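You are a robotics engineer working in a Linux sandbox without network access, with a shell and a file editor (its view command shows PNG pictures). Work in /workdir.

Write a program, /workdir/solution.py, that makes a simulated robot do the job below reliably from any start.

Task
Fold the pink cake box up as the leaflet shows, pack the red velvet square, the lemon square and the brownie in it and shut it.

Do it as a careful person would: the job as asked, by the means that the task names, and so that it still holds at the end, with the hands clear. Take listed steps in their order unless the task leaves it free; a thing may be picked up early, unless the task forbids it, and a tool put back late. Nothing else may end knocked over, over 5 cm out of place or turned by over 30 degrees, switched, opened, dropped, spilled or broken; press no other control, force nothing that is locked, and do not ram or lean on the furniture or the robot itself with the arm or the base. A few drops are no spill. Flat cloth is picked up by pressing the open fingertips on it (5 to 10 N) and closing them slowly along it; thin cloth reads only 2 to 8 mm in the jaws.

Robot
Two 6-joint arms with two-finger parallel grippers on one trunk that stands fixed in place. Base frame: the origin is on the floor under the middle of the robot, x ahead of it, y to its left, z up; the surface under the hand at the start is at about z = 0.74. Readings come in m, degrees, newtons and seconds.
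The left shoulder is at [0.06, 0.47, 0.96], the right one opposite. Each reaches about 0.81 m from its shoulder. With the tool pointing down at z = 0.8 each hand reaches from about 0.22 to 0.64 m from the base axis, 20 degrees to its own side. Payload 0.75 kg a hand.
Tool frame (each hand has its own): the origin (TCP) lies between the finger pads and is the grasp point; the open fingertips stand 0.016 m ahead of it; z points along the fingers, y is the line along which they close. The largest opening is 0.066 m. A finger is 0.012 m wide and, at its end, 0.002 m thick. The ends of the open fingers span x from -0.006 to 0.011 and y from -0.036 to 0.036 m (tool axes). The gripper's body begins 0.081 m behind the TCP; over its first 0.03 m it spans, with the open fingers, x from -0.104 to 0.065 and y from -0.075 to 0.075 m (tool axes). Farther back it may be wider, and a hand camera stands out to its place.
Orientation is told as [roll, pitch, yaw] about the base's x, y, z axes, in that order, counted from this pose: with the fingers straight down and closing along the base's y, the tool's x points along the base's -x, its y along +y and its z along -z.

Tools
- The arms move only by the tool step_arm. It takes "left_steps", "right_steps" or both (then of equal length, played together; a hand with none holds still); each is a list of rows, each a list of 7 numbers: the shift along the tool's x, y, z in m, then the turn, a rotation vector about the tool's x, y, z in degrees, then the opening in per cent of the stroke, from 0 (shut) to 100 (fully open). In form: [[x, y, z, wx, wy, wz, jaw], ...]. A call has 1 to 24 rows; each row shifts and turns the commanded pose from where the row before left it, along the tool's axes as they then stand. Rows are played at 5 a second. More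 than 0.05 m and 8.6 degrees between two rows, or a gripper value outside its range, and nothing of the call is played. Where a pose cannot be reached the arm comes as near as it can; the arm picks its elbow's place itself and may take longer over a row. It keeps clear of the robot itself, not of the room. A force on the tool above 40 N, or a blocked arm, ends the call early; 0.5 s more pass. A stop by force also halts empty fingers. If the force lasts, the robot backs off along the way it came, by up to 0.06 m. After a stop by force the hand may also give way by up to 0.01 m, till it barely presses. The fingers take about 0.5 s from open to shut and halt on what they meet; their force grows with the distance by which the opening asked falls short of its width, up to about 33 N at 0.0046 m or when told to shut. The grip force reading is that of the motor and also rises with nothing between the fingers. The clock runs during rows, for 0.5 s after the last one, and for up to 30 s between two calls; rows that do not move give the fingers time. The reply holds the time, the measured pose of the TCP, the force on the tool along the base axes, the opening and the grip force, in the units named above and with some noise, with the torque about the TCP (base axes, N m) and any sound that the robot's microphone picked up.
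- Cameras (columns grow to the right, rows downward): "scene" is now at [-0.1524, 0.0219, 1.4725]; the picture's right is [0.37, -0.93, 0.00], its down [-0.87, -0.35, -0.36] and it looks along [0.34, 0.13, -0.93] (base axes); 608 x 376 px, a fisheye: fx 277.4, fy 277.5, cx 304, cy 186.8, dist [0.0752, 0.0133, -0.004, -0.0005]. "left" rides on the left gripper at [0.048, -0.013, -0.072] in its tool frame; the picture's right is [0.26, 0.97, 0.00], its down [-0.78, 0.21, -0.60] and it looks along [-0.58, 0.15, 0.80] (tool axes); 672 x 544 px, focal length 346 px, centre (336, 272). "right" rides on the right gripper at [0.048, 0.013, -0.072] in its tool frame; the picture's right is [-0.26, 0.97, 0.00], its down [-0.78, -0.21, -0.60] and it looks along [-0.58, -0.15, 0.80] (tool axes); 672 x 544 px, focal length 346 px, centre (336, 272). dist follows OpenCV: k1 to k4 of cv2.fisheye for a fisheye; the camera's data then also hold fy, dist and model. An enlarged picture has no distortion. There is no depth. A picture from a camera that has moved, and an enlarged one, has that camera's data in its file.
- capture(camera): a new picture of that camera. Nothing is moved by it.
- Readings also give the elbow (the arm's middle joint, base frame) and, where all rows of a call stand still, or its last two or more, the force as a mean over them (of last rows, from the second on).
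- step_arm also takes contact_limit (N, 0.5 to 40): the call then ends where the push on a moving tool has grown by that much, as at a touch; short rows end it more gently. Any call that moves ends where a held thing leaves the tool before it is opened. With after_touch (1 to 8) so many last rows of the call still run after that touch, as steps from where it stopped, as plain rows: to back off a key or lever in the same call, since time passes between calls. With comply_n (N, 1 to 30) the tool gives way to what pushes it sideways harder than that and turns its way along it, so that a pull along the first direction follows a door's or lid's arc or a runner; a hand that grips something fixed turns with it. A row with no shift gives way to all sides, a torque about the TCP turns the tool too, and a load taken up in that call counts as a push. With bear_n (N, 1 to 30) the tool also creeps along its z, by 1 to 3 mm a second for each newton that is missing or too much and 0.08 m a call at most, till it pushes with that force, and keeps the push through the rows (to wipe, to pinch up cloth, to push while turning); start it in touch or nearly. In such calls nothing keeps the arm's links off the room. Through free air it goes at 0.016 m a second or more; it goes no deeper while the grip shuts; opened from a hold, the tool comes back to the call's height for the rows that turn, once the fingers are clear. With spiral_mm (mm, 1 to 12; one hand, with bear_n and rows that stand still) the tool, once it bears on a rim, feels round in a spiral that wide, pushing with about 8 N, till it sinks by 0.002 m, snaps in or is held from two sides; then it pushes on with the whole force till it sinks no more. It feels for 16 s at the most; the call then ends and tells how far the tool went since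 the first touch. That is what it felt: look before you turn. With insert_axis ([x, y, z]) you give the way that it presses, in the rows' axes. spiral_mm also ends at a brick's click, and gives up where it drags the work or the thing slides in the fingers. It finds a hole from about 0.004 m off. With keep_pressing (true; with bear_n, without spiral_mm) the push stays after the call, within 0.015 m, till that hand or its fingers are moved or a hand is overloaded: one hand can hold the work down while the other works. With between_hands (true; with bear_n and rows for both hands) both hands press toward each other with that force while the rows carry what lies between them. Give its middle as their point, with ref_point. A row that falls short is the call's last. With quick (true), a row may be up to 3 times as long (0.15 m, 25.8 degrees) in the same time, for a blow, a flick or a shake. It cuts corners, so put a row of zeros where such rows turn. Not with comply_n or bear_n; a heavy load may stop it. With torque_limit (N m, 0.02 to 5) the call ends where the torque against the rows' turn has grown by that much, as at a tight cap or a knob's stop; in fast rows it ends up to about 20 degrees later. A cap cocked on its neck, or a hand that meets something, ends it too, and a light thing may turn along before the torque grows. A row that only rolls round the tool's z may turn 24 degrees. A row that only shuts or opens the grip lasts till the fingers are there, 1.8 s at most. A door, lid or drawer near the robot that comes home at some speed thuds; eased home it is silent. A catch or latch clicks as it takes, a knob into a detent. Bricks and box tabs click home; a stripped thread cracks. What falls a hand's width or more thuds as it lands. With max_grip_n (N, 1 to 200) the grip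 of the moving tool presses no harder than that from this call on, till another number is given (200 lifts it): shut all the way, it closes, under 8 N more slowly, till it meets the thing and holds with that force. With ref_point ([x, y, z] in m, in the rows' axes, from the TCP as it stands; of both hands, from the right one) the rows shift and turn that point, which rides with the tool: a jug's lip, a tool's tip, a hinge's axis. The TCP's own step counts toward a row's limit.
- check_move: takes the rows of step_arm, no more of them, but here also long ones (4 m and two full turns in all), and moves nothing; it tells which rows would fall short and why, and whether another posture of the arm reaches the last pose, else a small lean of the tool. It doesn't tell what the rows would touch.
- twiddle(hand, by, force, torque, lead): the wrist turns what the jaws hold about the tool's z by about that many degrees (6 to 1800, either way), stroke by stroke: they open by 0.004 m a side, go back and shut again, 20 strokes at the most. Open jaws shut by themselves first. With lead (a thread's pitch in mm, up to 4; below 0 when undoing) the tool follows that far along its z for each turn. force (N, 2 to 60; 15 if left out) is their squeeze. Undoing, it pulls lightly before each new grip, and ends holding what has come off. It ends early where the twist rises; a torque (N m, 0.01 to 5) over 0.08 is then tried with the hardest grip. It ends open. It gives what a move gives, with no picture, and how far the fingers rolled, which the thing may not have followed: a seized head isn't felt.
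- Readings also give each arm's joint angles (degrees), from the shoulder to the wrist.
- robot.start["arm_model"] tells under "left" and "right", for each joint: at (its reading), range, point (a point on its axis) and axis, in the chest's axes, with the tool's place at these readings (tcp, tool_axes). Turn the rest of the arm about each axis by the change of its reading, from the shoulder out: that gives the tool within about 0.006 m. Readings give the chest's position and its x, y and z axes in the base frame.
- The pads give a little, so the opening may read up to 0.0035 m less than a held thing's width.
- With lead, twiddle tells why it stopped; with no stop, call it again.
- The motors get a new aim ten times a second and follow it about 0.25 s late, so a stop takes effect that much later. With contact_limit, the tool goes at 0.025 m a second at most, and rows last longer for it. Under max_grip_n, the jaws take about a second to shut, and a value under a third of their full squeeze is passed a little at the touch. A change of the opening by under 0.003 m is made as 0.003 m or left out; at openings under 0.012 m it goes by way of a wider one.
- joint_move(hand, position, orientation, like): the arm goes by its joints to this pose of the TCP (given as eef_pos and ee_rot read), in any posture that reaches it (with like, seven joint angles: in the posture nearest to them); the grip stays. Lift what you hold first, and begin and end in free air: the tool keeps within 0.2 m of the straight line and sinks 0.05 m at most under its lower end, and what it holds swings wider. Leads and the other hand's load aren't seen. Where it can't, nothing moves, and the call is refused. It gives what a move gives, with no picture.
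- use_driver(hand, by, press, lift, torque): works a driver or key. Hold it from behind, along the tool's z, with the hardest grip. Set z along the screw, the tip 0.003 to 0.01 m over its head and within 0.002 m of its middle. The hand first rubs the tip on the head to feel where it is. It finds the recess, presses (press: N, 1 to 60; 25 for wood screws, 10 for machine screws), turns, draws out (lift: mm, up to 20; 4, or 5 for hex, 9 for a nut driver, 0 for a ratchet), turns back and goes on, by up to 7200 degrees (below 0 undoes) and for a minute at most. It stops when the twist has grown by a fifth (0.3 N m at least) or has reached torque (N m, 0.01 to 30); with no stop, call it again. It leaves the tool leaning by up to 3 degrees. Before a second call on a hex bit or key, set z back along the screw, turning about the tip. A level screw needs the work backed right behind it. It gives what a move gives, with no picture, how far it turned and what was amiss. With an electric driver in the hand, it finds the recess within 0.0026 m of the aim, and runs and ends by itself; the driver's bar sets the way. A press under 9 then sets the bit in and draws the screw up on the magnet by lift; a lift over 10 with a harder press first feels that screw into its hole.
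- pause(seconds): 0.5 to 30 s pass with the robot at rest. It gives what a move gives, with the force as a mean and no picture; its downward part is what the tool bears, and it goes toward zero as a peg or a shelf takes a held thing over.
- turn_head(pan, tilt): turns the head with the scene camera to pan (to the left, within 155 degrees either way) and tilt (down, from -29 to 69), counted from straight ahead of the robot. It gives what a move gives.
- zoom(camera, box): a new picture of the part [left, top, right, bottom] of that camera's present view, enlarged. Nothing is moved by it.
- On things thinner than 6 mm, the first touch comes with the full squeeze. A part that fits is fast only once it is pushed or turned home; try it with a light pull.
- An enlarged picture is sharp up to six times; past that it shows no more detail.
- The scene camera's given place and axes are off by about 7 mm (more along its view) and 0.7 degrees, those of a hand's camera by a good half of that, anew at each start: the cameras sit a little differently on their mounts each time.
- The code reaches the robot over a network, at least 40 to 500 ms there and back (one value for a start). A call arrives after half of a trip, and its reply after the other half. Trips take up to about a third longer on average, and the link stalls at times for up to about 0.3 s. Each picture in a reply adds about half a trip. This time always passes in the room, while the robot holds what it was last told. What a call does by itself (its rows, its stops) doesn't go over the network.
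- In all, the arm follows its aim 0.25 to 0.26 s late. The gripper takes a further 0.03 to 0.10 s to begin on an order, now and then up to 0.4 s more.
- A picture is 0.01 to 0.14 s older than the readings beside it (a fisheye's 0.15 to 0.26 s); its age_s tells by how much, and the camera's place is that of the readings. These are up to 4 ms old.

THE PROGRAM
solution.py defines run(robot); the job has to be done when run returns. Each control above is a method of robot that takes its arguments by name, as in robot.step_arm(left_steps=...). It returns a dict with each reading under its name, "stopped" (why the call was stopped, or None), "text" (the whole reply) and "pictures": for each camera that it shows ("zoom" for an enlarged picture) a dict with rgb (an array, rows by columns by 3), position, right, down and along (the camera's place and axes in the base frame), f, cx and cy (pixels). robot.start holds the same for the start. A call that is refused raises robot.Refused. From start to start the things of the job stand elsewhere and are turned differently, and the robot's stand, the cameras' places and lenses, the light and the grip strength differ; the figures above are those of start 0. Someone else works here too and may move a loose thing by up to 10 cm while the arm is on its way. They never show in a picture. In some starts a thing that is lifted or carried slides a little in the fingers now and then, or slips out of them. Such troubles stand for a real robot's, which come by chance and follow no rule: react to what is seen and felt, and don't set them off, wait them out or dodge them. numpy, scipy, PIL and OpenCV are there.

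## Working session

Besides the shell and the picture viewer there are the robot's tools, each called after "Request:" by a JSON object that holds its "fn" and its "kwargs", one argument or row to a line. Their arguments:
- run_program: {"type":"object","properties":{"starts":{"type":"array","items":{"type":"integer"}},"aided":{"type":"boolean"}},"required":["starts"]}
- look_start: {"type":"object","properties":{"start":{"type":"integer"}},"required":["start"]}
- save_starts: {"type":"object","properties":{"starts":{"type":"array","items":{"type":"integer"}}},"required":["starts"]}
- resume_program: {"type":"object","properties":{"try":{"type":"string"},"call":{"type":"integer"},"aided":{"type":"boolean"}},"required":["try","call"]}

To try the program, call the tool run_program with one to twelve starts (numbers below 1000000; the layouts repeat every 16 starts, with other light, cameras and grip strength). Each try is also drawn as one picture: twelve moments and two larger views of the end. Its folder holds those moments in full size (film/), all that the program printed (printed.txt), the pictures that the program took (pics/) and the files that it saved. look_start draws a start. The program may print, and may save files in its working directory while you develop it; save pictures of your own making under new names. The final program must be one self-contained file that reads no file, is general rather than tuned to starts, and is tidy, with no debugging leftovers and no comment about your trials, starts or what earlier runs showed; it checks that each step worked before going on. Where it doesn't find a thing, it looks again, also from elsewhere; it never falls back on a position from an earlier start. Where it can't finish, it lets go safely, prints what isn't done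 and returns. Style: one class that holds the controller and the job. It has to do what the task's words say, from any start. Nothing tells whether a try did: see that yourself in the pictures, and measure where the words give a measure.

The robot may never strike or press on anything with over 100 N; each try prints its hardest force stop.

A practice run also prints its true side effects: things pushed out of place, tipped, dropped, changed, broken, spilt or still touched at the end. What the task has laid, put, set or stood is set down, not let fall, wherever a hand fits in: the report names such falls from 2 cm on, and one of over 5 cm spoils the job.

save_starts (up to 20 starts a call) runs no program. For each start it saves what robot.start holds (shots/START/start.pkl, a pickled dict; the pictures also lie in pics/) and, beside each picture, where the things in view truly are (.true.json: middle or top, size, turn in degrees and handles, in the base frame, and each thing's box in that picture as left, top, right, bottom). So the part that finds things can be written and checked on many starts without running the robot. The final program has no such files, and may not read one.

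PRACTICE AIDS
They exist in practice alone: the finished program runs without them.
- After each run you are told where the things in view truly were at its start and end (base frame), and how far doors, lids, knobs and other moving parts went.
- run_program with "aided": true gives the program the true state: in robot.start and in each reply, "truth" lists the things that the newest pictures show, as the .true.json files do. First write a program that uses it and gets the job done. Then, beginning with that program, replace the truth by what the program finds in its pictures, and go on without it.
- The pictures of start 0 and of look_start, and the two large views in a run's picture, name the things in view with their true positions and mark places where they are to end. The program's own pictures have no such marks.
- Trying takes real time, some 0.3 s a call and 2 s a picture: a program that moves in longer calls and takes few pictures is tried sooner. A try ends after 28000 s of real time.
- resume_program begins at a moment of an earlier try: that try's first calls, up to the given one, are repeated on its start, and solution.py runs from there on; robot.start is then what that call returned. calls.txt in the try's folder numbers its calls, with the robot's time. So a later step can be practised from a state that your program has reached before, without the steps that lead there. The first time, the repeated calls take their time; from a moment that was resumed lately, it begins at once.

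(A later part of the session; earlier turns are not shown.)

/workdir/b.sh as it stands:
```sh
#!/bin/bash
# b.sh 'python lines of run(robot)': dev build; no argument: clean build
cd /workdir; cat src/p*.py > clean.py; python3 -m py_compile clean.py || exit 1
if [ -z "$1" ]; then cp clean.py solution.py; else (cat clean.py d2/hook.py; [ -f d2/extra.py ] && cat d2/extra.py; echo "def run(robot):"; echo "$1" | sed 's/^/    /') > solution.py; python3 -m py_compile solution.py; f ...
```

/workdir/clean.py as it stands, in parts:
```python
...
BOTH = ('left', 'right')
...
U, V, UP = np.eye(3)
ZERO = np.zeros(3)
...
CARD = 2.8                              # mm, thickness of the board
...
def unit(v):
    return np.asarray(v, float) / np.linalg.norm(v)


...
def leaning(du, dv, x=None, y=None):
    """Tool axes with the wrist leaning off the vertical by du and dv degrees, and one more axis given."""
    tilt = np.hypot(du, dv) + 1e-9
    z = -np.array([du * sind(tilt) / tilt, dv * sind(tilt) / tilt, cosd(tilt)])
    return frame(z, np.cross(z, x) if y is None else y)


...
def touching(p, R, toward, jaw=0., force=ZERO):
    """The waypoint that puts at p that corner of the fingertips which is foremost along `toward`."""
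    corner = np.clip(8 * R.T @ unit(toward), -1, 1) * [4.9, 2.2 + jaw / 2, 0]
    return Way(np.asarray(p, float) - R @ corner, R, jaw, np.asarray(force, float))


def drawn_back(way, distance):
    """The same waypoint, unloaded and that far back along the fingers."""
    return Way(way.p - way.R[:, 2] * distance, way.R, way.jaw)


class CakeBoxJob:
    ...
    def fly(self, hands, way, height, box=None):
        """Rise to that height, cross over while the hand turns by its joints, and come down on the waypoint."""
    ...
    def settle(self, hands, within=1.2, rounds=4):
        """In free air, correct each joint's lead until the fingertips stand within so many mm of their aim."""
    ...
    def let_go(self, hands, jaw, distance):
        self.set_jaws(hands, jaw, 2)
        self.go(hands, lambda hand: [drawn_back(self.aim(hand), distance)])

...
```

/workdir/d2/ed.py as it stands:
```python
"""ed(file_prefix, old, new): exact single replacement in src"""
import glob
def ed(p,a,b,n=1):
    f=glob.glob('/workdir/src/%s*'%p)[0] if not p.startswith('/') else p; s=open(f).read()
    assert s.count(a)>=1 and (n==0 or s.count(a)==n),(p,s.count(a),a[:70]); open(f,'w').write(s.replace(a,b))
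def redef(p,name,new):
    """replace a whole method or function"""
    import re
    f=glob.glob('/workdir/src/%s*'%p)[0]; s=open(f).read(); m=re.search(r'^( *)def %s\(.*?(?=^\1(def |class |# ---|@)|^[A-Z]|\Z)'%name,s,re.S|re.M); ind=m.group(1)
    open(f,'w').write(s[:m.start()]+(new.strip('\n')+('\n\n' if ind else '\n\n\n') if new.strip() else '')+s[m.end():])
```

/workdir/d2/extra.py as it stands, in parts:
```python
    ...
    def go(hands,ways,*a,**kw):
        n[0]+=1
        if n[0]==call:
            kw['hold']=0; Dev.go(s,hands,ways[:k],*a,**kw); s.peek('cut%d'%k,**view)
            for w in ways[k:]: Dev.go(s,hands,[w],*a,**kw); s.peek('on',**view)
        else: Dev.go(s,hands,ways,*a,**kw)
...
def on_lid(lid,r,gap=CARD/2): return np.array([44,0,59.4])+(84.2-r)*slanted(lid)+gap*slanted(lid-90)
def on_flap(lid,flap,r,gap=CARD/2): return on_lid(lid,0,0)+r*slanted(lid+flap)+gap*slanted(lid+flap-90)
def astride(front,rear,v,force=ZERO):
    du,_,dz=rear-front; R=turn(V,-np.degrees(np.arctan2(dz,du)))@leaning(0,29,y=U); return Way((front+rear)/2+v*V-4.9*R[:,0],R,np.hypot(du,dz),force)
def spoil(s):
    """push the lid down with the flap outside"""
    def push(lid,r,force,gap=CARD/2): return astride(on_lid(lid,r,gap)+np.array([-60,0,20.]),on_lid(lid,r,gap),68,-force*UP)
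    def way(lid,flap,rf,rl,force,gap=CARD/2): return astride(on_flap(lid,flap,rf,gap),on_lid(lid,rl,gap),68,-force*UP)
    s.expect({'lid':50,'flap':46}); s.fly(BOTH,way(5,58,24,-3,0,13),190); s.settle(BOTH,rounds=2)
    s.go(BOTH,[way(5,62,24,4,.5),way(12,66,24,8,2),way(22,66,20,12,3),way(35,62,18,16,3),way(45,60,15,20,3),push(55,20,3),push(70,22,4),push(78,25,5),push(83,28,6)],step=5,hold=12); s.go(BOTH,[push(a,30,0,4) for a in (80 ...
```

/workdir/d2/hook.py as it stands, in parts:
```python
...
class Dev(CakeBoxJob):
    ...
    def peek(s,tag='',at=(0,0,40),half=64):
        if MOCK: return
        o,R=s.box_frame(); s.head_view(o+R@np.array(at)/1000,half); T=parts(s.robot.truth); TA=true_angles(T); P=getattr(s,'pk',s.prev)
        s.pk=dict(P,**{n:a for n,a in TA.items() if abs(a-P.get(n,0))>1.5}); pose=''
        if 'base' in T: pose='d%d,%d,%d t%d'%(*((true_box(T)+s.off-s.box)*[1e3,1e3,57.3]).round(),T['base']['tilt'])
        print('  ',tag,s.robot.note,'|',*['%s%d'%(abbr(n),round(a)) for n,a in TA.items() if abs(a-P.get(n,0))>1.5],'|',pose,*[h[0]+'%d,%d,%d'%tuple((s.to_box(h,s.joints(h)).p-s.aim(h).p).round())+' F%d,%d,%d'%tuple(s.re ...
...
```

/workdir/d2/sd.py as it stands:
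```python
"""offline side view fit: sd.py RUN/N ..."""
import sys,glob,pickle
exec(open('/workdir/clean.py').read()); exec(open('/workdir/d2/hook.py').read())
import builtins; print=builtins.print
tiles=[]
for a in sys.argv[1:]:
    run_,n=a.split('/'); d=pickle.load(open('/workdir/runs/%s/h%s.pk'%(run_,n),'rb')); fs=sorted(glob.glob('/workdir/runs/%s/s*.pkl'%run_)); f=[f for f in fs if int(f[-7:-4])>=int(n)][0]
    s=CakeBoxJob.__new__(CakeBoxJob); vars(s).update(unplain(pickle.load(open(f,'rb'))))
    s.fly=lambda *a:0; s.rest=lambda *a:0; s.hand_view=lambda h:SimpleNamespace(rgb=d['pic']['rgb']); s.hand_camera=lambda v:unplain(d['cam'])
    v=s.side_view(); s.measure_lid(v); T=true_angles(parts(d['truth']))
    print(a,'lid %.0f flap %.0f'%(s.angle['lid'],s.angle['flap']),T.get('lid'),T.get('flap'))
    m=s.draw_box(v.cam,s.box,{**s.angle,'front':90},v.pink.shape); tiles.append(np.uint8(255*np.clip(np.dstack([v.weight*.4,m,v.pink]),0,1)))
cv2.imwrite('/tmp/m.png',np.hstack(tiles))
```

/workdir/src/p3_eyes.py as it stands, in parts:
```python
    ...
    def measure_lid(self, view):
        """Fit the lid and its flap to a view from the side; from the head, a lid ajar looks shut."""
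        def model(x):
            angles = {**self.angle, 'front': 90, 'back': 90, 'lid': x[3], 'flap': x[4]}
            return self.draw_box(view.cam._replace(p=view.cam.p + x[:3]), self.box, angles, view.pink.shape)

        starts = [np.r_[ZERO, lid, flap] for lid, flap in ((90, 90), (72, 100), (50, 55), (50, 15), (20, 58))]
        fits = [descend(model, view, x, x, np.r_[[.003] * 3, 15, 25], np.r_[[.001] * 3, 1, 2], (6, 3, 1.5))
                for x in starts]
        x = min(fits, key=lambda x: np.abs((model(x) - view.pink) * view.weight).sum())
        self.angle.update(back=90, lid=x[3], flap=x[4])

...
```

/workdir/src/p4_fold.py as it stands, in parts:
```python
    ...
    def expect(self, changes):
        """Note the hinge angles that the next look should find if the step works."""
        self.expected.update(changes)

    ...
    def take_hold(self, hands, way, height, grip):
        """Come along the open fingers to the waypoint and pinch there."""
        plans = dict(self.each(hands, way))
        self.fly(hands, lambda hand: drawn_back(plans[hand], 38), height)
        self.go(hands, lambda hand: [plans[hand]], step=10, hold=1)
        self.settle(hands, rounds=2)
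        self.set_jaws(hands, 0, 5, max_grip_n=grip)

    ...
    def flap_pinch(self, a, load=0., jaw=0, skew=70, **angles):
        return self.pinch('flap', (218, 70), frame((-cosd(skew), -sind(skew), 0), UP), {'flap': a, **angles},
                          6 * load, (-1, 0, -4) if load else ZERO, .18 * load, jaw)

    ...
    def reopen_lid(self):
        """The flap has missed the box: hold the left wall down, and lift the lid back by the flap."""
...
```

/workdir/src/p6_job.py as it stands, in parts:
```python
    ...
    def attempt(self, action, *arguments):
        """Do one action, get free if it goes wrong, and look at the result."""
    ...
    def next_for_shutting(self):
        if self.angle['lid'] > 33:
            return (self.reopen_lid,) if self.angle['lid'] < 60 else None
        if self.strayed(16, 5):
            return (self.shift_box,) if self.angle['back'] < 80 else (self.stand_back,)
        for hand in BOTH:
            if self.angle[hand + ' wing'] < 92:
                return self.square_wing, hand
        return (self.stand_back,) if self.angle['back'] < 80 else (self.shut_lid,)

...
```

Request:
{"fn": "resume_program", "kwargs": {
  "try": "118_start17",
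  "call": 643,
  "aided": true
}}

```text
start 17: the program ran to its end; ended at 1478 s after 79 calls; force stops 0; side effects: none; picture: runs/127_start17/film.png
truly, at the start (base frame, m): pink cake box middle [0.399, 0.019, 0.741], turned -85.0 degrees; red velvet square middle [0.498, 0.305, 0.755], turned 150.0 degrees; pink cake box inside top [0.403, 0.02, 0.743], turned -85.0 degrees; lemon square middle [0.528, 0.227, 0.754], turned -46.0 degrees; brownie middle [0.497, -0.285, 0.752], turned 37.0 degrees; pink cake box right wall top middle [0.413, -0.15, 0.741], turned to -0.0 degrees (shut 90.0, open 0.0); pink cake box right outer wall middle [0.411, -0.118, 0.741], turned to -0.0 degrees (shut 90.0, open 0.0); pink cake box right inner wall middle [0.416, -0.181, 0.741], turned to 0.0 degrees (shut 90.0, open 0.0); pink cake box right front ear middle [0.338, -0.11, 0.741], turned to -0.0 degrees (shut 90.0, open 0.0); pink cake box right back ear middle [0.48, -0.098, 0.741], turned to 0.0 degrees (shut 90.0, open 0.0); push pop lid middle [0.52, 0.473, 0.754], turned -90.0 degrees; push pop lid middle [0.43, 0.473, 0.754], turned -90.0 degrees; pink cake box right lid wing middle [0.552, -0.086, 0.741], turned to 0.0 degrees (shut 90.0, open 0.0); pink cake box front wall middle [0.327, 0.013, 0.741], turned to -0.0 degrees (shut 90.0, open 0.0); pink cake box left inner wall middle [0.382, 0.22, 0.741], turned to -0.0 degrees (shut 90.0, open 0.0); pink cake box back wall middle [0.472, 0.026, 0.741], turned to -0.0 degrees (shut 90.0, open 0.0)
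truly, at the end (base frame, m): pink cake box middle [0.383, -0.003, 0.741], turned -92.0 degrees; red velvet square middle [0.39, -0.004, 0.758], turned 89.0 degrees; pink cake box inside top [0.387, -0.003, 0.743], turned -92.0 degrees; lemon square middle [0.39, 0.048, 0.757], turned 174.0 degrees; brownie middle [0.378, -0.057, 0.755], turned 90.0 degrees; butter cube middle [0.315, -0.433, 0.757], turned -85.0 degrees; butter plate middle [0.315, -0.46, 0.744], turned -90.0 degrees; butter cube middle [0.315, -0.487, 0.757], turned -94.0 degrees; creaming paddle middle [0.445, -0.46, 0.786], turned 0.0 degrees; push pop lid middle [0.43, 0.473, 0.754], turned -90.0 degrees; swirl-topped sponge middle [0.437, 0.572, 0.766], turned -90.0 degrees; pink cake box right lid wing middle [0.39, -0.1, 0.831], turned to 92.7 degrees (shut 90.0, open 0.0); pink cake box right wall top middle [0.379, -0.108, 0.8], turned to 82.2 degrees (shut 90.0, open 0.0); pink cake box left wall top middle [0.387, 0.102, 0.8], turned to 83.5 degrees (shut 90.0, open 0.0); pink cake box left lid wing middle [0.397, 0.092, 0.831], turned to 93.7 degrees (shut 90.0, open 0.0); pink cake box right outer wall middle [0.379, -0.112, 0.771], turned to 89.6 degrees (shut 90.0, open 0.0)
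truly, parts that move: pink cake box right wall top turns from 90 (shut) to 0 (open) degrees: -0 at the start, -0 to 82.2 on the way, 82.2 at the end; pink cake box right outer wall turns from 90 (shut) to 0 (open) degrees: -0 at the start, -0 to 89.6 on the way, 89.6 at the end; pink cake box right inner wall turns from 90 (shut) to 0 (open) degrees: 0 at the start, 0 to 97 on the way, 97 at the end; pink cake box right front ear turns from 90 (shut) to 0 (open) degrees: -0 at the start, -0 to 89.3 on the way, 89.3 at the end; pink cake box right back ear turns from 90 (shut) to 0 (open) degrees: 0 at the start, 0 to 0 on the way, 0 at the end; pink cake box right lid wing turns from 90 (shut) to 0 (open) degrees: 0 at the start, 0 to 92.7 on the way, 92.7 at the end; pink cake box front wall turns from 90 (shut) to 0 (open) degrees: -0 at the start, -0 to 91 on the way, 90.6 at the end; pink cake box left inner wall turns from 90 (shut) to 0 (open) degrees: -0 at the start, -0 to 95.8 on the way, 95.7 at the end
#651 spoil | lid50? fl42? | -2,-2,-2 ERR[ 2.5 -0.  -0.2] 
     side view: lid 52 flap 45 (49.6)
#673 reopen_lid | lid15? fl58? | -1,-3,-2 ERR[2.3 0.5 0.3] 
     side view: lid 24 flap 53 (23.2)
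   L1361.0  | fl61 lid30 Li96 | d-1,0,-1 t0 l-1,0,-6 F10,-8,-2 o26 r-2,2,-4 F12,10,-3 o27
   L1361.1  | fl64 lid39 | d3,1,-2 t0 l-1,1,-9 F11,-9,-2 o30 r-3,3,-7 F10,9,-2 o30
   L1361.2  | lid47 | d6,1,-2 t0 l-3,3,-11 F10,-9,-2 o30 r-4,4,-9 F10,9,-4 o30
   L1361.3  | fl67 lid50 | d9,0,-2 t0 l-2,2,-8 F0,1,5 o36 r-4,4,-6 F2,1,5 o36
   L1361.4  | lid58 | d14,0,-2 t0 l-1,2,-9 F1,0,5 o39 r-5,3,-7 F1,1,5 o39
   L1361.5  | lid64 | d18,0,-1 t0 l-2,3,-8 F-10,7,3 o42 r-4,4,-7 F-9,-6,3 o42
   L1364.0  | fl61 lid84 | d15,-1,-1 t0 l-4,4,-13 F8,-8,-5 o42 r-7,5,-12 F3,0,6 o43
   L1366.0  | fl28 lid87 | d14,0,0 t0 l5,3,-1 F3,3,22 o63 r3,5,0 F2,-5,23 o64
   L1367.0  | fl50 lid49 | d6,-1,-1 t0 l0,-1,-7 F0,0,-9 o64 r-4,1,-4 F-1,1,-8 o64
#697 shut_lid | lid77? fl95? | 8,-5,-3 
     side view: lid 52 flap 45 (48.9)
#719 reopen_lid | lid13? fl58? | 10,-4,-2 ERR[2.6 0.1 0.2] 
     side view: lid 22 flap 56 (21.5)
NOT DONE: dev limit 
end #722 sim 1477s real 159s cpu 7s
```

```bash
cd /workdir && cat >> d2/extra.py <<'E'
def shut2(s,rf=28,top=104):
    flap,start=s.angle['flap'],s.angle['back']+s.angle['lid']-90
    s.expect({'lid':85,'flap':95})
    def steer(lid,flap,r_lid,force,gap=CARD/2,gap_flap=CARD/2,r_flap=rf,down=0):
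        lid+=(start-5)*max(0,48-lid)/43
        a=on_flap(lid,flap,r_flap,gap_flap); d=unit(unit(np.array([44,0,59.4])-a)-down*UP)
        return astride(a,on_lid(lid,r_lid,gap),68,force*d)
    def push(lid,r,force,gap=CARD/2): return astride(on_lid(lid,r,gap)-64*U,on_lid(lid,r,gap),68,-force*UP)
    s.fly(BOTH,steer(5,flap,0,0,20,13),190); s.settle(BOTH,rounds=2)
    s.go(BOTH,[steer(5,flap,4,0,16),steer(5,flap+8,8,1,14),steer(5,76,14,2,12),steer(5,88,20,3,10),steer(7,top,28,4,7),steer(12,113,34,5,3,down=1),steer(25,117,40,5,down=9)],step=5,hold=2,max_grip_n=200)
    s.go(BOTH,[steer(lid,117,44,force,down=99,r_flap=rf+2) for lid,force in((38,4),(46,4),(54,4),(60,5),(65,6))],step=5,hold=2)
    s.go(BOTH,[push(69,43,6),push(80,42,7),push(90,40,9)],step=4,hold=2)
    s.go(BOTH,[push(90,40,0),push(90,40,0,15),push(90,40,0,60)],step=6)
E
./b.sh "s=begin(robot,['118_start17/643']); s.limit=3; f=lambda:spoil(s); f.__name__='spoil'; s.attempt(f); s.shut_lid=lambda:shut2(s); s.watch('shut_lid',7,at=(0,0,80),half=56); play(s,'shut')" && echo ok
```

```text
ok
```

Request:
{"fn": "resume_program", "kwargs": {
  "try": "118_start17",
  "call": 643,
  "aided": true
}}

```text
start 17: the program ran to its end; ended at 1434 s after 70 calls; force stops 0; side effects: none; picture: runs/128_start17/film.png
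truly, at the start (base frame, m): pink cake box middle [0.399, 0.019, 0.741], turned -85.0 degrees; red velvet square middle [0.498, 0.305, 0.755], turned 150.0 degrees; pink cake box inside top [0.403, 0.02, 0.743], turned -85.0 degrees; lemon square middle [0.528, 0.227, 0.754], turned -46.0 degrees; brownie middle [0.497, -0.285, 0.752], turned 37.0 degrees; pink cake box right wall top middle [0.413, -0.15, 0.741], turned to -0.0 degrees (shut 90.0, open 0.0); pink cake box right outer wall middle [0.411, -0.118, 0.741], turned to -0.0 degrees (shut 90.0, open 0.0); pink cake box right inner wall middle [0.416, -0.181, 0.741], turned to 0.0 degrees (shut 90.0, open 0.0); pink cake box right front ear middle [0.338, -0.11, 0.741], turned to -0.0 degrees (shut 90.0, open 0.0); pink cake box right back ear middle [0.48, -0.098, 0.741], turned to 0.0 degrees (shut 90.0, open 0.0); push pop lid middle [0.52, 0.473, 0.754], turned -90.0 degrees; push pop lid middle [0.43, 0.473, 0.754], turned -90.0 degrees; pink cake box right lid wing middle [0.552, -0.086, 0.741], turned to 0.0 degrees (shut 90.0, open 0.0); pink cake box front wall middle [0.327, 0.013, 0.741], turned to -0.0 degrees (shut 90.0, open 0.0); pink cake box left inner wall middle [0.382, 0.22, 0.741], turned to -0.0 degrees (shut 90.0, open 0.0); pink cake box back wall middle [0.472, 0.026, 0.741], turned to -0.0 degrees (shut 90.0, open 0.0)
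truly, at the end (base frame, m): pink cake box middle [0.382, -0.001, 0.741], turned -91.0 degrees; red velvet square middle [0.389, -0.002, 0.758], turned 89.0 degrees; brownie middle [0.377, -0.056, 0.755], turned 91.0 degrees; butter cube middle [0.315, -0.433, 0.757], turned -85.0 degrees; butter plate middle [0.315, -0.46, 0.744], turned -90.0 degrees; butter cube middle [0.315, -0.487, 0.757], turned -94.0 degrees; creaming paddle middle [0.445, -0.46, 0.786], turned 0.0 degrees; push pop lid middle [0.43, 0.473, 0.754], turned -90.0 degrees; swirl-topped sponge middle [0.437, 0.572, 0.766], turned -90.0 degrees; pink cake box right wall top middle [0.379, -0.107, 0.8], turned to 82.2 degrees (shut 90.0, open 0.0); pink cake box left wall top middle [0.384, 0.104, 0.8], turned to 83.4 degrees (shut 90.0, open 0.0); pink cake box right lid wing middle [0.376, -0.097, 0.81], turned to 92.7 degrees (shut 90.0, open 0.0); pink cake box left lid wing middle [0.381, 0.094, 0.81], turned to 93.4 degrees (shut 90.0, open 0.0); pink cake box right outer wall middle [0.379, -0.11, 0.771], turned to 89.6 degrees (shut 90.0, open 0.0); pink cake box right front ear middle [0.354, -0.106, 0.769], turned to 89.3 degrees (shut 90.0, open 0.0); pink cake box left outer wall middle [0.384, 0.107, 0.771], turned to 89.6 degrees (shut 90.0, open 0.0)
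truly, parts that move: pink cake box right wall top turns from 90 (shut) to 0 (open) degrees: -0 at the start, -0 to 82.2 on the way, 82.2 at the end; pink cake box right outer wall turns from 90 (shut) to 0 (open) degrees: -0 at the start, -0 to 89.6 on the way, 89.6 at the end; pink cake box right inner wall turns from 90 (shut) to 0 (open) degrees: 0 at the start, 0 to 97 on the way, 97 at the end; pink cake box right front ear turns from 90 (shut) to 0 (open) degrees: -0 at the start, -0 to 89.3 on the way, 89.3 at the end; pink cake box right back ear turns from 90 (shut) to 0 (open) degrees: 0 at the start, 0 to 0 on the way, 0 at the end; pink cake box right lid wing turns from 90 (shut) to 0 (open) degrees: 0 at the start, 0 to 92.7 on the way, 92.7 at the end; pink cake box front wall turns from 90 (shut) to 0 (open) degrees: -0 at the start, -0 to 91.3 on the way, 91.3 at the end; pink cake box left inner wall turns from 90 (shut) to 0 (open) degrees: -0 at the start, -0 to 95.8 on the way, 95.8 at the end
#651 spoil | lid49? fl43? | -1,-1,-1 ERR[ 2.6  0.5 -0.3] 
     side view: lid 52 flap 46 (49.7)
#674 reopen_lid | lid15? fl58? | -1,-2,-1 
     side view: lid 23 flap 55 (22.9)
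   L1979.0  | fl56 lid26 Li96 | d-2,0,0 t0 l0,0,-4 F14,-11,-2 o44 r-2,0,-4 F12,10,-1 o45
   L1979.1  | | d-2,0,0 t0 l1,2,-2 F-12,8,0 o44 r2,2,-2 F-10,-8,0 o45
   L1979.2  | fl64 lid32 | d1,1,-1 t0 l2,4,-3 F-1,1,4 o44 r3,3,-2 F2,2,5 o45
   L1979.3  | lid39 | d10,0,-3 t0 l5,7,-5 F-11,8,2 o44 r5,7,-3 F-11,-7,0 o45
   L1979.4  | lid47 | d23,-2,-1 t0 l8,9,-7 F-8,7,2 o41 r8,10,-6 F-10,-7,1 o42
   L1979.5  | lid55 | d26,-3,-1 t0 l6,9,-11 F-12,8,2 o38 r5,12,-9 F-11,-8,2 o39
   L1979.6  | lid60 | d26,-2,-1 t0 l3,10,-11 F3,-1,4 o38 r1,9,-10 F2,0,4 o39
   L1980.0  | fl63 | d25,-2,-1 t0 l1,7,-10 F12,-8,-3 o41 r-2,5,-9 F11,8,-3 o42
   L1980.1  | | d23,-2,-1 t0 l0,6,-10 F11,-8,-3 o41 r-2,4,-9 F10,8,-4 o42
   L1980.2  | | d21,-3,-1 t0 l-1,5,-10 F10,-8,-3 o41 r-3,3,-8 F11,9,-4 o42
   L1980.3  | | d20,-3,-1 t0 l-2,5,-11 F9,-9,-4 o41 r-5,3,-10 F8,9,-3 o42
   L1980.4  | fl61 | d19,-3,-1 t0 l-2,5,-13 F8,-9,-4 o41 r-6,4,-11 F9,8,-4 o42
   L1981.0  | fl28 | d15,-2,0 t0 l5,6,-1 F-1,6,19 o64 r2,5,1 F1,-5,22 o64
   L1982.0  | fl50 lid49 | d7,-1,0 t0 l0,0,-7 F0,0,-8 o64 r-2,1,-4 F0,0,-8 o64
#710 shut_lid | lid76? fl95? | 8,-3,-1 
     side view: lid 52 flap 46 (49.2)
NOT DONE: dev limit 
end #713 sim 1434s real 102s cpu 6s
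```

```bash
cd /workdir && python3 - <<'E'
exec(open('d2/ed.py').read())
redef('p4','reopen_lid','''    def reopen_lid(self):
        """The flap has missed the box: hold the left wall down, and bend the lid far back by the flap."""
        lid, flap = self.angle['lid'], self.angle['flap']
        self.expect({'lid': 0, 'flap': 60, 'back': 86})

        def on_wall(z, force=0):
            return touching((-8, 106, z), leaning(0, 25, y=U), -UP, 54, -force * UP)

        def lifted(lid, flap, load=0., jaw=0):
            return self.flap_pinch(flap, load / 2, jaw, 92, lid=lid)._replace(force=2 * load * U)

        self.fly('left', drawn_back(on_wall(62), 15), 150)
        self.settle('left')
        self.go('left', [on_wall(62), on_wall(61, 16)], step=4, hold=2)
        self.take_hold('right', lifted(lid, flap, jaw=30), 150, 30)
        self.go('right', [lifted(*stage) for stage in np.linspace((lid, flap, 0), (-35, 85, 1), 12)],
                step=6, ang=4, hold=10)
        self.go('right', [lifted(-20, 72), lifted(-5, 62)], step=6, ang=4)
        self.let_go('right', 15, 60)
        self.let_go('left', 54, 60)
''')
E
for a in "0 0 0" "-20 10 -3" "25 0 0"; do echo == $a; python3 d2/mock.py $a reopen_lid; done
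./b.sh "s=begin(robot,['118_start17/643']); s.limit=4; f=lambda:spoil(s); f.__name__='spoil'; s.attempt(f); s.watch('reopen_lid',3,at=(0,0,80),half=56); s.watch('shut_lid',6,at=(0,0,80),half=56); play(s,'shut')" && echo ok
```

```text
== 0 0 0
rows 328
== -20 10 -3
rows 332
== 25 0 0
rows 324
ok
```

Request:
{"fn": "resume_program", "kwargs": {
  "try": "118_start17",
  "call": 643,
  "aided": true
}}

```text
start 17: the program ran to its end; ended at 1466 s after 83 calls; force stops 0; side effects: none; picture: runs/129_start17/film.png
truly, at the start (base frame, m): pink cake box middle [0.399, 0.019, 0.741], turned -85.0 degrees; red velvet square middle [0.498, 0.305, 0.755], turned 150.0 degrees; pink cake box inside top [0.403, 0.02, 0.743], turned -85.0 degrees; lemon square middle [0.528, 0.227, 0.754], turned -46.0 degrees; brownie middle [0.497, -0.285, 0.752], turned 37.0 degrees; pink cake box right wall top middle [0.413, -0.15, 0.741], turned to -0.0 degrees (shut 90.0, open 0.0); pink cake box right outer wall middle [0.411, -0.118, 0.741], turned to -0.0 degrees (shut 90.0, open 0.0); pink cake box right inner wall middle [0.416, -0.181, 0.741], turned to 0.0 degrees (shut 90.0, open 0.0); pink cake box right front ear middle [0.338, -0.11, 0.741], turned to -0.0 degrees (shut 90.0, open 0.0); pink cake box right back ear middle [0.48, -0.098, 0.741], turned to 0.0 degrees (shut 90.0, open 0.0); push pop lid middle [0.52, 0.473, 0.754], turned -90.0 degrees; push pop lid middle [0.43, 0.473, 0.754], turned -90.0 degrees; pink cake box right lid wing middle [0.552, -0.086, 0.741], turned to 0.0 degrees (shut 90.0, open 0.0); pink cake box front wall middle [0.327, 0.013, 0.741], turned to -0.0 degrees (shut 90.0, open 0.0); pink cake box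 left inner wall middle [0.382, 0.22, 0.741], turned to -0.0 degrees (shut 90.0, open 0.0); pink cake box back wall middle [0.472, 0.026, 0.741], turned to -0.0 degrees (shut 90.0, open 0.0)
truly, at the end (base frame, m): pink cake box middle [0.439, 0.0, 0.741], turned -89.0 degrees; butter cube middle [0.315, -0.433, 0.757], turned -85.0 degrees; butter plate middle [0.315, -0.46, 0.744], turned -90.0 degrees; butter cube middle [0.315, -0.487, 0.757], turned -94.0 degrees; creaming paddle middle [0.445, -0.46, 0.786], turned 0.0 degrees; push pop lid middle [0.43, 0.473, 0.754], turned -90.0 degrees; swirl-topped sponge middle [0.437, 0.572, 0.766], turned -90.0 degrees; pink cake box left wall top middle [0.438, 0.105, 0.8], turned to 83.5 degrees (shut 90.0, open 0.0); pink cake box right wall top middle [0.441, -0.105, 0.8], turned to 82.2 degrees (shut 90.0, open 0.0); pink cake box left front ear middle [0.412, 0.105, 0.769], turned to 89.3 degrees (shut 90.0, open 0.0); pink cake box right front ear middle [0.415, -0.105, 0.769], turned to 89.3 degrees (shut 90.0, open 0.0); pink cake box left outer wall middle [0.438, 0.109, 0.771], turned to 89.5 degrees (shut 90.0, open 0.0); creaming tub lid middle [0.595, -0.465, 0.757], turned -90.0 degrees; pink cake box right outer wall middle [0.441, -0.109, 0.771], turned to 89.6 degrees (shut 90.0, open 0.0); pink cake box left inner wall middle [0.438, 0.101, 0.772], turned to 95.8 degrees (shut 90.0, open 0.0); round creaming tub middle [0.46, -0.63, 0.782], turned -90.0 degrees
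truly, parts that move: pink cake box right wall top turns from 90 (shut) to 0 (open) degrees: -0 at the start, -0 to 82.3 on the way, 82.2 at the end; pink cake box right outer wall turns from 90 (shut) to 0 (open) degrees: -0 at the start, -0 to 89.6 on the way, 89.6 at the end; pink cake box right inner wall turns from 90 (shut) to 0 (open) degrees: 0 at the start, 0 to 97 on the way, 97 at the end; pink cake box right front ear turns from 90 (shut) to 0 (open) degrees: -0 at the start, -0 to 89.3 on the way, 89.3 at the end; pink cake box right back ear turns from 90 (shut) to 0 (open) degrees: 0 at the start, 0 to 89.3 on the way, 89.3 at the end; pink cake box right lid wing turns from 90 (shut) to 0 (open) degrees: 0 at the start, 0 to 92.7 on the way, 92.7 at the end; pink cake box front wall turns from 90 (shut) to 0 (open) degrees: -0 at the start, -0 to 91 on the way, 88.8 at the end; pink cake box left inner wall turns from 90 (shut) to 0 (open) degrees: -0 at the start, -0 to 95.8 on the way, 95.8 at the end
#651 spoil | lid50? fl39? | 1,-2,-1 ERR[ 2.5  0.1 -0.2] 
     side view: lid 51 flap 46 (49.6)
   L1382.0  | Li96 fl49 B90 | d-2,0,0 t0 l-1,2,-2 F0,-1,23 o54
   L946.0  | | d-2,0,0 t0 l-1,2,-2 F0,0,22 o54 r-2,0,-2 F-5,-5,6 o30
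   L639.0  | fl47 | d-2,1,0 t0 l0,2,-2 F0,-2,23 o54 r-1,0,0 F2,1,-2 o2
   L1384.0  | fl56 | d-2,1,0 t0 l0,2,-2 F0,0,22 o54 r0,0,-1 F-3,-2,-6 o2
   L1384.1  | fl72 lid-1 | d-2,1,0 t0 l0,2,-2 F0,-1,24 o54 r2,1,-1 F-9,-1,4 o2
   L1384.2  | fl86 lid-30 B86 | d-1,1,1 t0 l0,2,-2 F0,-1,23 o54 r4,0,-1 F-12,-1,4 o2
   L1386.0  | fl60 lid-2 B89 | d-1,1,1 t0 l0,2,-2 F0,0,23 o54 r0,0,0 F9,6,-7 o2
   L639.0  | | d-1,1,1 t0 l0,2,-2 F0,0,24 o54 r0,0,-1 F7,3,-8 o15
   L643.0  | | d-1,1,0 t0 l0,2,-2 F0,0,23 o54 r-1,0,-2 F8,3,-10 o15
   L639.0  | | d-1,0,0 t0 l-1,-1,-1 F-2,1,3 o54 r-1,1,-2 F7,4,-9 o15
   L643.0  | | d-1,0,1 t0 l-3,0,1 F9,-9,-4 o54 r-2,1,-2 F7,4,-9 o15
#687 reopen_lid | B96? lid-13? fl65? | 3,-2,-1 ERR[ 2.1 -0.1  0.4] 
     side view: lid 13 flap 72 (-2.5)
   L1361.0  | fl108 lid7 B85 | d-1,0,0 t4 l0,-2,1 F12,-8,1 o26 r-1,-1,1 F11,7,1 o26
   L1361.1  | lid41 F110 | d4,0,-1 t20 l-2,-1,-7 F-12,7,2 o29 r-4,0,-7 F-11,-6,2 o29
   L1361.2  | fl103 lid48 F112 | d5,0,-1 t22 l-1,0,-6 F9,-8,1 o29 r-3,2,-6 F11,9,0 o29
   L1361.3  | F117 | d7,0,-1 t26 l0,0,-1 F8,-7,3 o36 r-3,2,-1 F9,5,1 o36
   L1361.4  | fl98 F119 | d8,0,-1 t28 l4,0,8 F7,-2,10 o39 r1,1,8 F5,3,10 o38
   L1361.5  | F90 | d24,0,-1 t38 l-2,3,-12 F0,-2,6 o42 r-4,2,-11 F2,2,9 o41
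   L1364.0  | fl104 | d46,-2,-1 t0 l-6,5,-17 F9,-8,-7 o42 r-9,4,-14 F7,8,-5 o44
   L1366.0  | | d51,-2,0 t0 l-7,9,-22 F1,0,5 o64 r-9,8,-22 F1,1,4 o64
   L1367.0  | lid59 | d51,-2,0 t0 l-1,-2,-6 F0,0,-8 o64 r-4,-1,-4 F0,0,-7 o64
#713 shut_lid | B90? lid61? fl99? | 55,-5,-1 
     side view: lid 62 flap 117 (59.4)
#723 press_lid | lid90? fl117? | 65,-1,1 
     side view: lid 90 flap 87 (91.5)
end #726 sim 1466s real 159s cpu 7s
```

```bash
cd /workdir && python3 - <<'E'
exec(open('d2/ed.py').read())
ed('p3',"""        starts = [np.r_[ZERO, lid, flap] for lid, flap in ((90, 90), (72, 100), (50, 55), (50, 15), (20, 58))]""","""        starts = [np.r_[ZERO, lid, flap] for lid, flap in ((90, 90), (70, 105), (50, 55), (50, 15), (25, 58), (0, 60))]""")
E
./b.sh; ls runs/129_start17/h* runs/128_start17/h*; python3 d2/sd.py 129_start17/689 129_start17/715 128_start17/676
```

```text
runs/128_start17/h653.pk
runs/128_start17/h676.pk
runs/128_start17/h712.pk
runs/129_start17/h653.pk
runs/129_start17/h689.pk
runs/129_start17/h715.pk
runs/129_start17/h725.pk
129_start17/689 lid -2 flap 66 -2.5 60.4
129_start17/715 lid 60 flap 117 59.4 104.4
128_start17/676 lid 23 flap 54 22.9 55.1
```

View /tmp/m.png

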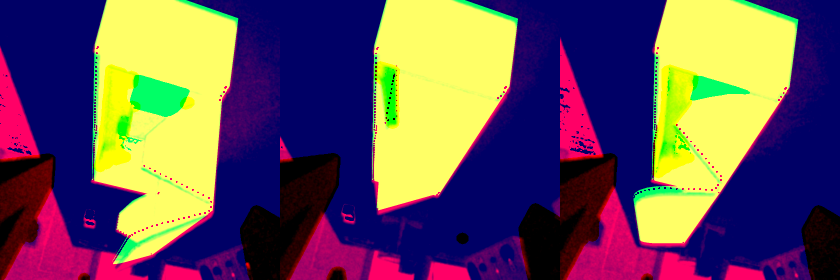

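```bash
cd /workdir && python3 - <<'E'
exec(open('d2/ed.py').read())
ed('p3',"""        starts = [np.r_[ZERO, lid, flap] for lid, flap in ((90, 90), (70, 105), (50, 55), (50, 15), (25, 58), (0, 60))]""","""        starts = [np.r_[ZERO, angles] for angles in ((90, 90), (70, 105), (50, 55), (50, 15), (25, 58), (0, 60))]""")
ed('p4',"(-35, 85, 1), 12)","(-30, 85, 1), 12)")
ed('p4',"[lifted(-20, 72), lifted(-5, 62)]","[lifted(-15, 72), lifted(0, 62)]")
ed('p6',"""        if self.angle['lid'] > 33:
            return (self.reopen_lid,) if self.angle['lid'] < 60 else None""","""        if self.angle['lid'] > 15:
            tucked_in = self.angle['lid'] > 70 or self.angle['lid'] + self.angle['flap'] > 150
            return None if tucked_in else (self.reopen_lid,)""")
E
./b.sh "s=begin(robot,['118_start17/643']); s.limit=4; f=lambda:spoil(s); f.__name__='spoil'; s.attempt(f); s.watch('shut_lid',6,at=(0,0,80),half=56); play(s,'shut')" && echo ok
```

```text
ok
```

Request:
{"fn": "resume_program", "kwargs": {
  "try": "118_start17",
  "call": 643,
  "aided": true
}}

```text
start 17: the program ran to its end; ended at 1490 s after 83 calls; force stops 0; side effects: none; picture: runs/130_start17/film.png
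truly, at the start (base frame, m): pink cake box middle [0.399, 0.019, 0.741], turned -85.0 degrees; red velvet square middle [0.498, 0.305, 0.755], turned 150.0 degrees; pink cake box inside top [0.403, 0.02, 0.743], turned -85.0 degrees; lemon square middle [0.528, 0.227, 0.754], turned -46.0 degrees; brownie middle [0.497, -0.285, 0.752], turned 37.0 degrees; pink cake box right wall top middle [0.413, -0.15, 0.741], turned to -0.0 degrees (shut 90.0, open 0.0); pink cake box right outer wall middle [0.411, -0.118, 0.741], turned to -0.0 degrees (shut 90.0, open 0.0); pink cake box right inner wall middle [0.416, -0.181, 0.741], turned to 0.0 degrees (shut 90.0, open 0.0); pink cake box right front ear middle [0.338, -0.11, 0.741], turned to -0.0 degrees (shut 90.0, open 0.0); pink cake box right back ear middle [0.48, -0.098, 0.741], turned to 0.0 degrees (shut 90.0, open 0.0); push pop lid middle [0.52, 0.473, 0.754], turned -90.0 degrees; push pop lid middle [0.43, 0.473, 0.754], turned -90.0 degrees; pink cake box right lid wing middle [0.552, -0.086, 0.741], turned to 0.0 degrees (shut 90.0, open 0.0); pink cake box front wall middle [0.327, 0.013, 0.741], turned to -0.0 degrees (shut 90.0, open 0.0); pink cake box left inner wall middle [0.382, 0.22, 0.741], turned to -0.0 degrees (shut 90.0, open 0.0); pink cake box back wall middle [0.472, 0.026, 0.741], turned to -0.0 degrees (shut 90.0, open 0.0)
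truly, at the end (base frame, m): pink cake box middle [0.383, -0.004, 0.741], turned -90.0 degrees; red velvet square middle [0.389, -0.004, 0.758], turned 91.0 degrees; pink cake box inside top [0.387, -0.004, 0.743], turned -90.0 degrees; lemon square middle [0.388, 0.048, 0.757], turned 176.0 degrees; brownie middle [0.379, -0.058, 0.755], turned 92.0 degrees; butter cube middle [0.315, -0.433, 0.757], turned -85.0 degrees; butter plate middle [0.315, -0.46, 0.744], turned -90.0 degrees; butter cube middle [0.315, -0.487, 0.757], turned -94.0 degrees; creaming paddle middle [0.445, -0.46, 0.786], turned 0.0 degrees; push pop lid middle [0.43, 0.473, 0.754], turned -90.0 degrees; swirl-topped sponge middle [0.437, 0.572, 0.766], turned -90.0 degrees; pink cake box right lid wing middle [0.404, -0.1, 0.84], turned to 92.7 degrees (shut 90.0, open 0.0); pink cake box right wall top middle [0.383, -0.109, 0.8], turned to 82.2 degrees (shut 90.0, open 0.0); pink cake box left wall top middle [0.382, 0.102, 0.8], turned to 83.5 degrees (shut 90.0, open 0.0); pink cake box left lid wing middle [0.404, 0.092, 0.84], turned to 93.4 degrees (shut 90.0, open 0.0); pink cake box right outer wall middle [0.383, -0.112, 0.771], turned to 89.6 degrees (shut 90.0, open 0.0)
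truly, parts that move: pink cake box right wall top turns from 90 (shut) to 0 (open) degrees: -0 at the start, -0 to 82.2 on the way, 82.2 at the end; pink cake box right outer wall turns from 90 (shut) to 0 (open) degrees: -0 at the start, -0 to 89.6 on the way, 89.6 at the end; pink cake box right inner wall turns from 90 (shut) to 0 (open) degrees: 0 at the start, 0 to 97 on the way, 97 at the end; pink cake box right front ear turns from 90 (shut) to 0 (open) degrees: -0 at the start, -0 to 89.4 on the way, 89.3 at the end; pink cake box right back ear turns from 90 (shut) to 0 (open) degrees: 0 at the start, 0 to 89.4 on the way, 89.4 at the end; pink cake box right lid wing turns from 90 (shut) to 0 (open) degrees: 0 at the start, 0 to 92.7 on the way, 92.7 at the end; pink cake box front wall turns from 90 (shut) to 0 (open) degrees: -0 at the start, -0 to 91 on the way, 90.6 at the end; pink cake box left inner wall turns from 90 (shut) to 0 (open) degrees: -0 at the start, -0 to 95.8 on the way, 95.8 at the end
#651 spoil | lid49? fl43? | 0,-2,-2 
     side view: lid 52 flap 45 (49.5)
#675 reopen_lid | B99? lid-13? fl67? | 0,-2,-1 ERR[1.4 0.6 0.7] 
     side view: lid 2 flap 61 (2.2)
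   L1361.0  | fl75 lid6 Li96 B89 | d-2,0,0 t0 l-2,1,-6 F15,-9,-1 o28 r-2,1,-4 F16,12,0 o27
   L1361.1  | fl85 lid15 | d-2,0,0 t0 l-3,1,-7 F15,-11,-1 o28 r-3,2,-7 F14,11,-1 o30
   L1361.2  | fl94 lid23 | d-2,0,0 t0 l-2,2,-9 F12,-10,0 o31 r-2,5,-8 F11,10,0 o30
   L1361.3  | fl87 lid36 | d8,0,-1 t0 l-2,3,-11 F12,-10,-1 o36 r-3,6,-9 F8,5,-3 o37
   L1361.4  | fl93 lid44 | d10,1,-1 t0 l-2,4,-8 F11,-8,-1 o38 r-3,5,-8 F10,9,-2 o40
   L1361.5  | fl85 lid56 | d14,0,-1 t0 l-2,2,-6 F7,-6,1 o41 r-3,4,-6 F8,7,1 o43
   L1364.0  | fl64 B91 lid84 | d13,-1,0 t0 l-5,5,-14 F8,-7,-5 o44 r-6,4,-12 F8,6,4 o44
   L1366.0  | fl32 lid87 | d11,-1,0 t0 l4,5,-1 F1,3,21 o64 r2,5,1 F3,-2,22 o64
   L1367.0  | fl52 lid49 | d5,-1,0 t0 l-2,-2,-7 F0,-1,-9 o64 r0,1,-3 F0,-1,-8 o64
#699 shut_lid | B93? lid77? fl95? | 6,-3,-1 
     side view: lid 52 flap 48 (49.0)
#723 reopen_lid | B98? lid-10? fl64? | 10,-5,0 
     side view: lid 4 flap 59 (3.3)
NOT DONE: dev limit 
end #726 sim 1490s real 171s cpu 8s
```

```bash
cd /workdir && cat >> d2/extra.py <<'E'
def shut3(s,du=0,dz=0,stop=False):
    flap,start=s.angle['flap'],s.angle['back']+s.angle['lid']-90
    s.expect({'lid':85,'flap':95})
    def off(w): return w._replace(p=w.p+[du,0,dz])
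    def steer(lid,flap,r_lid,force,gap=CARD/2,gap_flap=CARD/2,r_flap=31):
        lid+=start*max(0,30-lid)/30
        return off(astride(on_flap(lid,flap,r_flap,gap_flap),on_lid(lid,r_lid,gap),68,-force*UP))
    def push(lid,r,force,gap=CARD/2): return off(astride(on_lid(lid,r,gap)-64*U,on_lid(lid,r,gap),68,-force*UP))
    s.fly(BOTH,steer(0,flap,4,0,16,14),190); s.settle(BOTH,rounds=2)
    s.go(BOTH,[steer(0,flap,18,0,10),steer(5,76,34,1,8),steer(8,90,44,2,6),steer(10,104,46,3,3),steer(13,117,46,3),steer(24,117,45,3)],step=5,hold=2,max_grip_n=200)
    s.go(BOTH,[steer(lid,117,44,force) for lid,force in((35,4),(46,4),(54,4),(60,5),(65,6))],step=5,hold=2)
    s.go(BOTH,[push(69,43,6),push(80,42,7),push(90,40,9)],step=4,hold=2)
    s.go(BOTH,[push(90,40,0),push(90,40,0,15),push(90,40,0,60)],step=6)
E
./b.sh "s=begin(robot,['118_start17/643']); s.limit=1; s.shut_lid=lambda:shut3(s); s.watch('shut_lid',6,at=(0,0,80),half=56); play(s,'shut')" && echo ok
```

```text
ok
```

Request:
{"fn": "resume_program", "kwargs": {
  "try": "118_start17",
  "call": 643,
  "aided": true
}}

```text
start 17: the program ran to its end; ended at 1348 s after 34 calls; force stops 0; side effects: none; picture: runs/131_start17/film.png
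truly, at the start (base frame, m): pink cake box middle [0.399, 0.019, 0.741], turned -85.0 degrees; red velvet square middle [0.498, 0.305, 0.755], turned 150.0 degrees; pink cake box inside top [0.403, 0.02, 0.743], turned -85.0 degrees; lemon square middle [0.528, 0.227, 0.754], turned -46.0 degrees; brownie middle [0.497, -0.285, 0.752], turned 37.0 degrees; pink cake box right wall top middle [0.413, -0.15, 0.741], turned to -0.0 degrees (shut 90.0, open 0.0); pink cake box right outer wall middle [0.411, -0.118, 0.741], turned to -0.0 degrees (shut 90.0, open 0.0); pink cake box right inner wall middle [0.416, -0.181, 0.741], turned to 0.0 degrees (shut 90.0, open 0.0); pink cake box right front ear middle [0.338, -0.11, 0.741], turned to -0.0 degrees (shut 90.0, open 0.0); pink cake box right back ear middle [0.48, -0.098, 0.741], turned to 0.0 degrees (shut 90.0, open 0.0); push pop lid middle [0.52, 0.473, 0.754], turned -90.0 degrees; push pop lid middle [0.43, 0.473, 0.754], turned -90.0 degrees; pink cake box right lid wing middle [0.552, -0.086, 0.741], turned to 0.0 degrees (shut 90.0, open 0.0); pink cake box front wall middle [0.327, 0.013, 0.741], turned to -0.0 degrees (shut 90.0, open 0.0); pink cake box left inner wall middle [0.382, 0.22, 0.741], turned to -0.0 degrees (shut 90.0, open 0.0); pink cake box back wall middle [0.472, 0.026, 0.741], turned to -0.0 degrees (shut 90.0, open 0.0)
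truly, at the end (base frame, m): pink cake box middle [0.37, 0.001, 0.741], turned -90.0 degrees; butter cube middle [0.315, -0.433, 0.757], turned -85.0 degrees; butter plate middle [0.315, -0.46, 0.744], turned -90.0 degrees; butter cube middle [0.315, -0.487, 0.757], turned -94.0 degrees; creaming paddle middle [0.445, -0.46, 0.786], turned 0.0 degrees; push pop lid middle [0.43, 0.473, 0.754], turned -90.0 degrees; swirl-topped sponge middle [0.437, 0.572, 0.766], turned -90.0 degrees; pink cake box left wall top middle [0.369, 0.106, 0.8], turned to 83.4 degrees (shut 90.0, open 0.0); pink cake box right wall top middle [0.37, -0.104, 0.8], turned to 82.2 degrees (shut 90.0, open 0.0); pink cake box left outer wall middle [0.369, 0.11, 0.771], turned to 89.6 degrees (shut 90.0, open 0.0); pink cake box left front ear middle [0.343, 0.106, 0.769], turned to 89.3 degrees (shut 90.0, open 0.0); pink cake box right outer wall middle [0.37, -0.107, 0.771], turned to 89.6 degrees (shut 90.0, open 0.0); pink cake box right front ear middle [0.345, -0.104, 0.769], turned to 89.3 degrees (shut 90.0, open 0.0); pink cake box left inner wall middle [0.369, 0.103, 0.772], turned to 95.8 degrees (shut 90.0, open 0.0); pink cake box right inner wall middle [0.37, -0.1, 0.772], turned to 97.0 degrees (shut 90.0, open 0.0); pink cake box left lid wing middle [0.371, 0.097, 0.777], turned to 93.5 degrees (shut 90.0, open 0.0)
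truly, parts that move: pink cake box right wall top turns from 90 (shut) to 0 (open) degrees: -0 at the start, -0 to 82.2 on the way, 82.2 at the end; pink cake box right outer wall turns from 90 (shut) to 0 (open) degrees: -0 at the start, -0 to 89.6 on the way, 89.6 at the end; pink cake box right inner wall turns from 90 (shut) to 0 (open) degrees: 0 at the start, 0 to 97 on the way, 97 at the end; pink cake box right front ear turns from 90 (shut) to 0 (open) degrees: -0 at the start, -0 to 89.3 on the way, 89.3 at the end; pink cake box right back ear turns from 90 (shut) to 0 (open) degrees: 0 at the start, 0 to 0 on the way, 0 at the end; pink cake box right lid wing turns from 90 (shut) to 0 (open) degrees: 0 at the start, 0 to 92.7 on the way, 92.7 at the end; pink cake box front wall turns from 90 (shut) to 0 (open) degrees: -0 at the start, -0 to -0 on the way, -0 at the end; pink cake box left inner wall turns from 90 (shut) to 0 (open) degrees: -0 at the start, -0 to 95.8 on the way, 95.8 at the end
   L1993.0  | lid9 Li96 B89 | d-2,0,0 t0 l0,1,-5 F4,-1,4 o50 r2,0,2 F3,1,3 o50
   L1993.1  | fl79 lid13 | d-2,0,0 t0 l-1,2,-5 F20,-11,-3 o57 r1,1,-3 F15,10,-2 o56
   L1993.2  | lid17 fl102 | d-2,0,0 t0 l0,3,-8 F-1,1,7 o58 r0,3,-6 F0,1,3 o59
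   L1993.3  | lid20 fl115 | d-2,0,0 t0 l0,3,-7 F16,-12,-1 o52 r0,4,-6 F15,11,0 o52
   L1993.4  | fl124 | d2,0,0 t0 l0,4,-7 F15,-10,0 o45 r0,5,-6 F16,11,0 o45
   L1993.5  | lid24 fl126 | d1,0,0 t0 l3,5,-7 F11,-6,-2 o44 r3,4,-5 F14,8,0 o43
   L1994.0  | lid30 fl129 | d-3,0,0 t0 l3,5,-6 F13,-8,0 o43 r2,4,-5 F13,8,0 o43
   L1994.1  | lid40 | d-3,0,0 t0 l3,5,-5 F11,-7,0 o43 r3,4,-4 F10,4,0 o43
   L1994.2  | lid49 | d-3,0,0 t0 l3,4,-5 F11,-5,0 o44 r3,3,-3 F11,6,1 o43
   L1994.3  | lid56 | d-4,0,0 t0 l3,3,-4 F9,-4,0 o44 r2,3,-3 F11,6,0 o43
   L1994.4  | lid66 | d-5,0,0 t0 l1,4,-6 F9,-2,0 o44 r0,3,-4 F8,4,1 o43
   L1995.0  | lid92 F89 | d-15,1,1 t0 l3,3,-4 F3,2,25 o64 r2,4,-2 F4,0,17 o64
   L1996.0  | | d-15,1,1 t0 l-1,0,-2 F0,0,-8 o64 r0,-1,-3 F0,0,-8 o64
#674 shut_lid | lid85? fl95? | -4,0,1 
     side view: lid 90 flap 86 (91.3)
NOT DONE: dev limit 
end #677 sim 1348s real 61s cpu 1s
```

```bash
cd /workdir && python3 - <<'E'
s=open('d2/extra.py').read()
s=s.replace("""steer(10,104,46,3,3),steer(13,117,46,3),steer(24,117,45,3)],step=5,hold=2,max_grip_n=200)
    s.go(BOTH,[steer(lid,117,44,force) for lid,force in((35,4),(46,4),(54,4),(60,5),(65,6))],step=5,hold=2)""","""steer(11,103,46,3,3),steer(15,113,46,3),steer(24,113,45,3)],step=5,hold=2,max_grip_n=200)
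    if stop:
        s.peek('  %d,%d curled'%(du,dz),at=(0,0,80),half=56); s.go(BOTH,[steer(lid,113,44,4) for lid in(35,46,52)],step=5,hold=2); s.peek('  low',at=(0,0,80),half=56)
        s.go(BOTH,[steer(40,105,44,2),steer(30,85,30,0,6,4),steer(25,60,10,0,20,25)],step=6); s.expect({'lid':30,'flap':62}); return
    s.go(BOTH,[steer(lid,113,44,force) for lid,force in((35,4),(46,4),(54,4),(60,5),(65,6))],step=5,hold=2)""")
s+='''
def trials(s,offs):
    f=lambda:spoil(s); f.__name__='spoil'; s.attempt(f)
    for du,dz in offs:
        s.attempt(s.reopen_lid)
        f=lambda:shut3(s,du,dz,True); f.__name__='shut3'; s.attempt(f)
'''
open('d2/extra.py','w').write(s)
E
./b.sh "s=begin(robot,['118_start17/643']); trials(s,[(0,0),(5,0),(-5,0),(0,6),(0,-5)]); s.shut_lid=lambda:shut3(s); s.shut_lid.__name__='shut_lid'; play(s,'shut')" && echo ok
```

```text
ok
```

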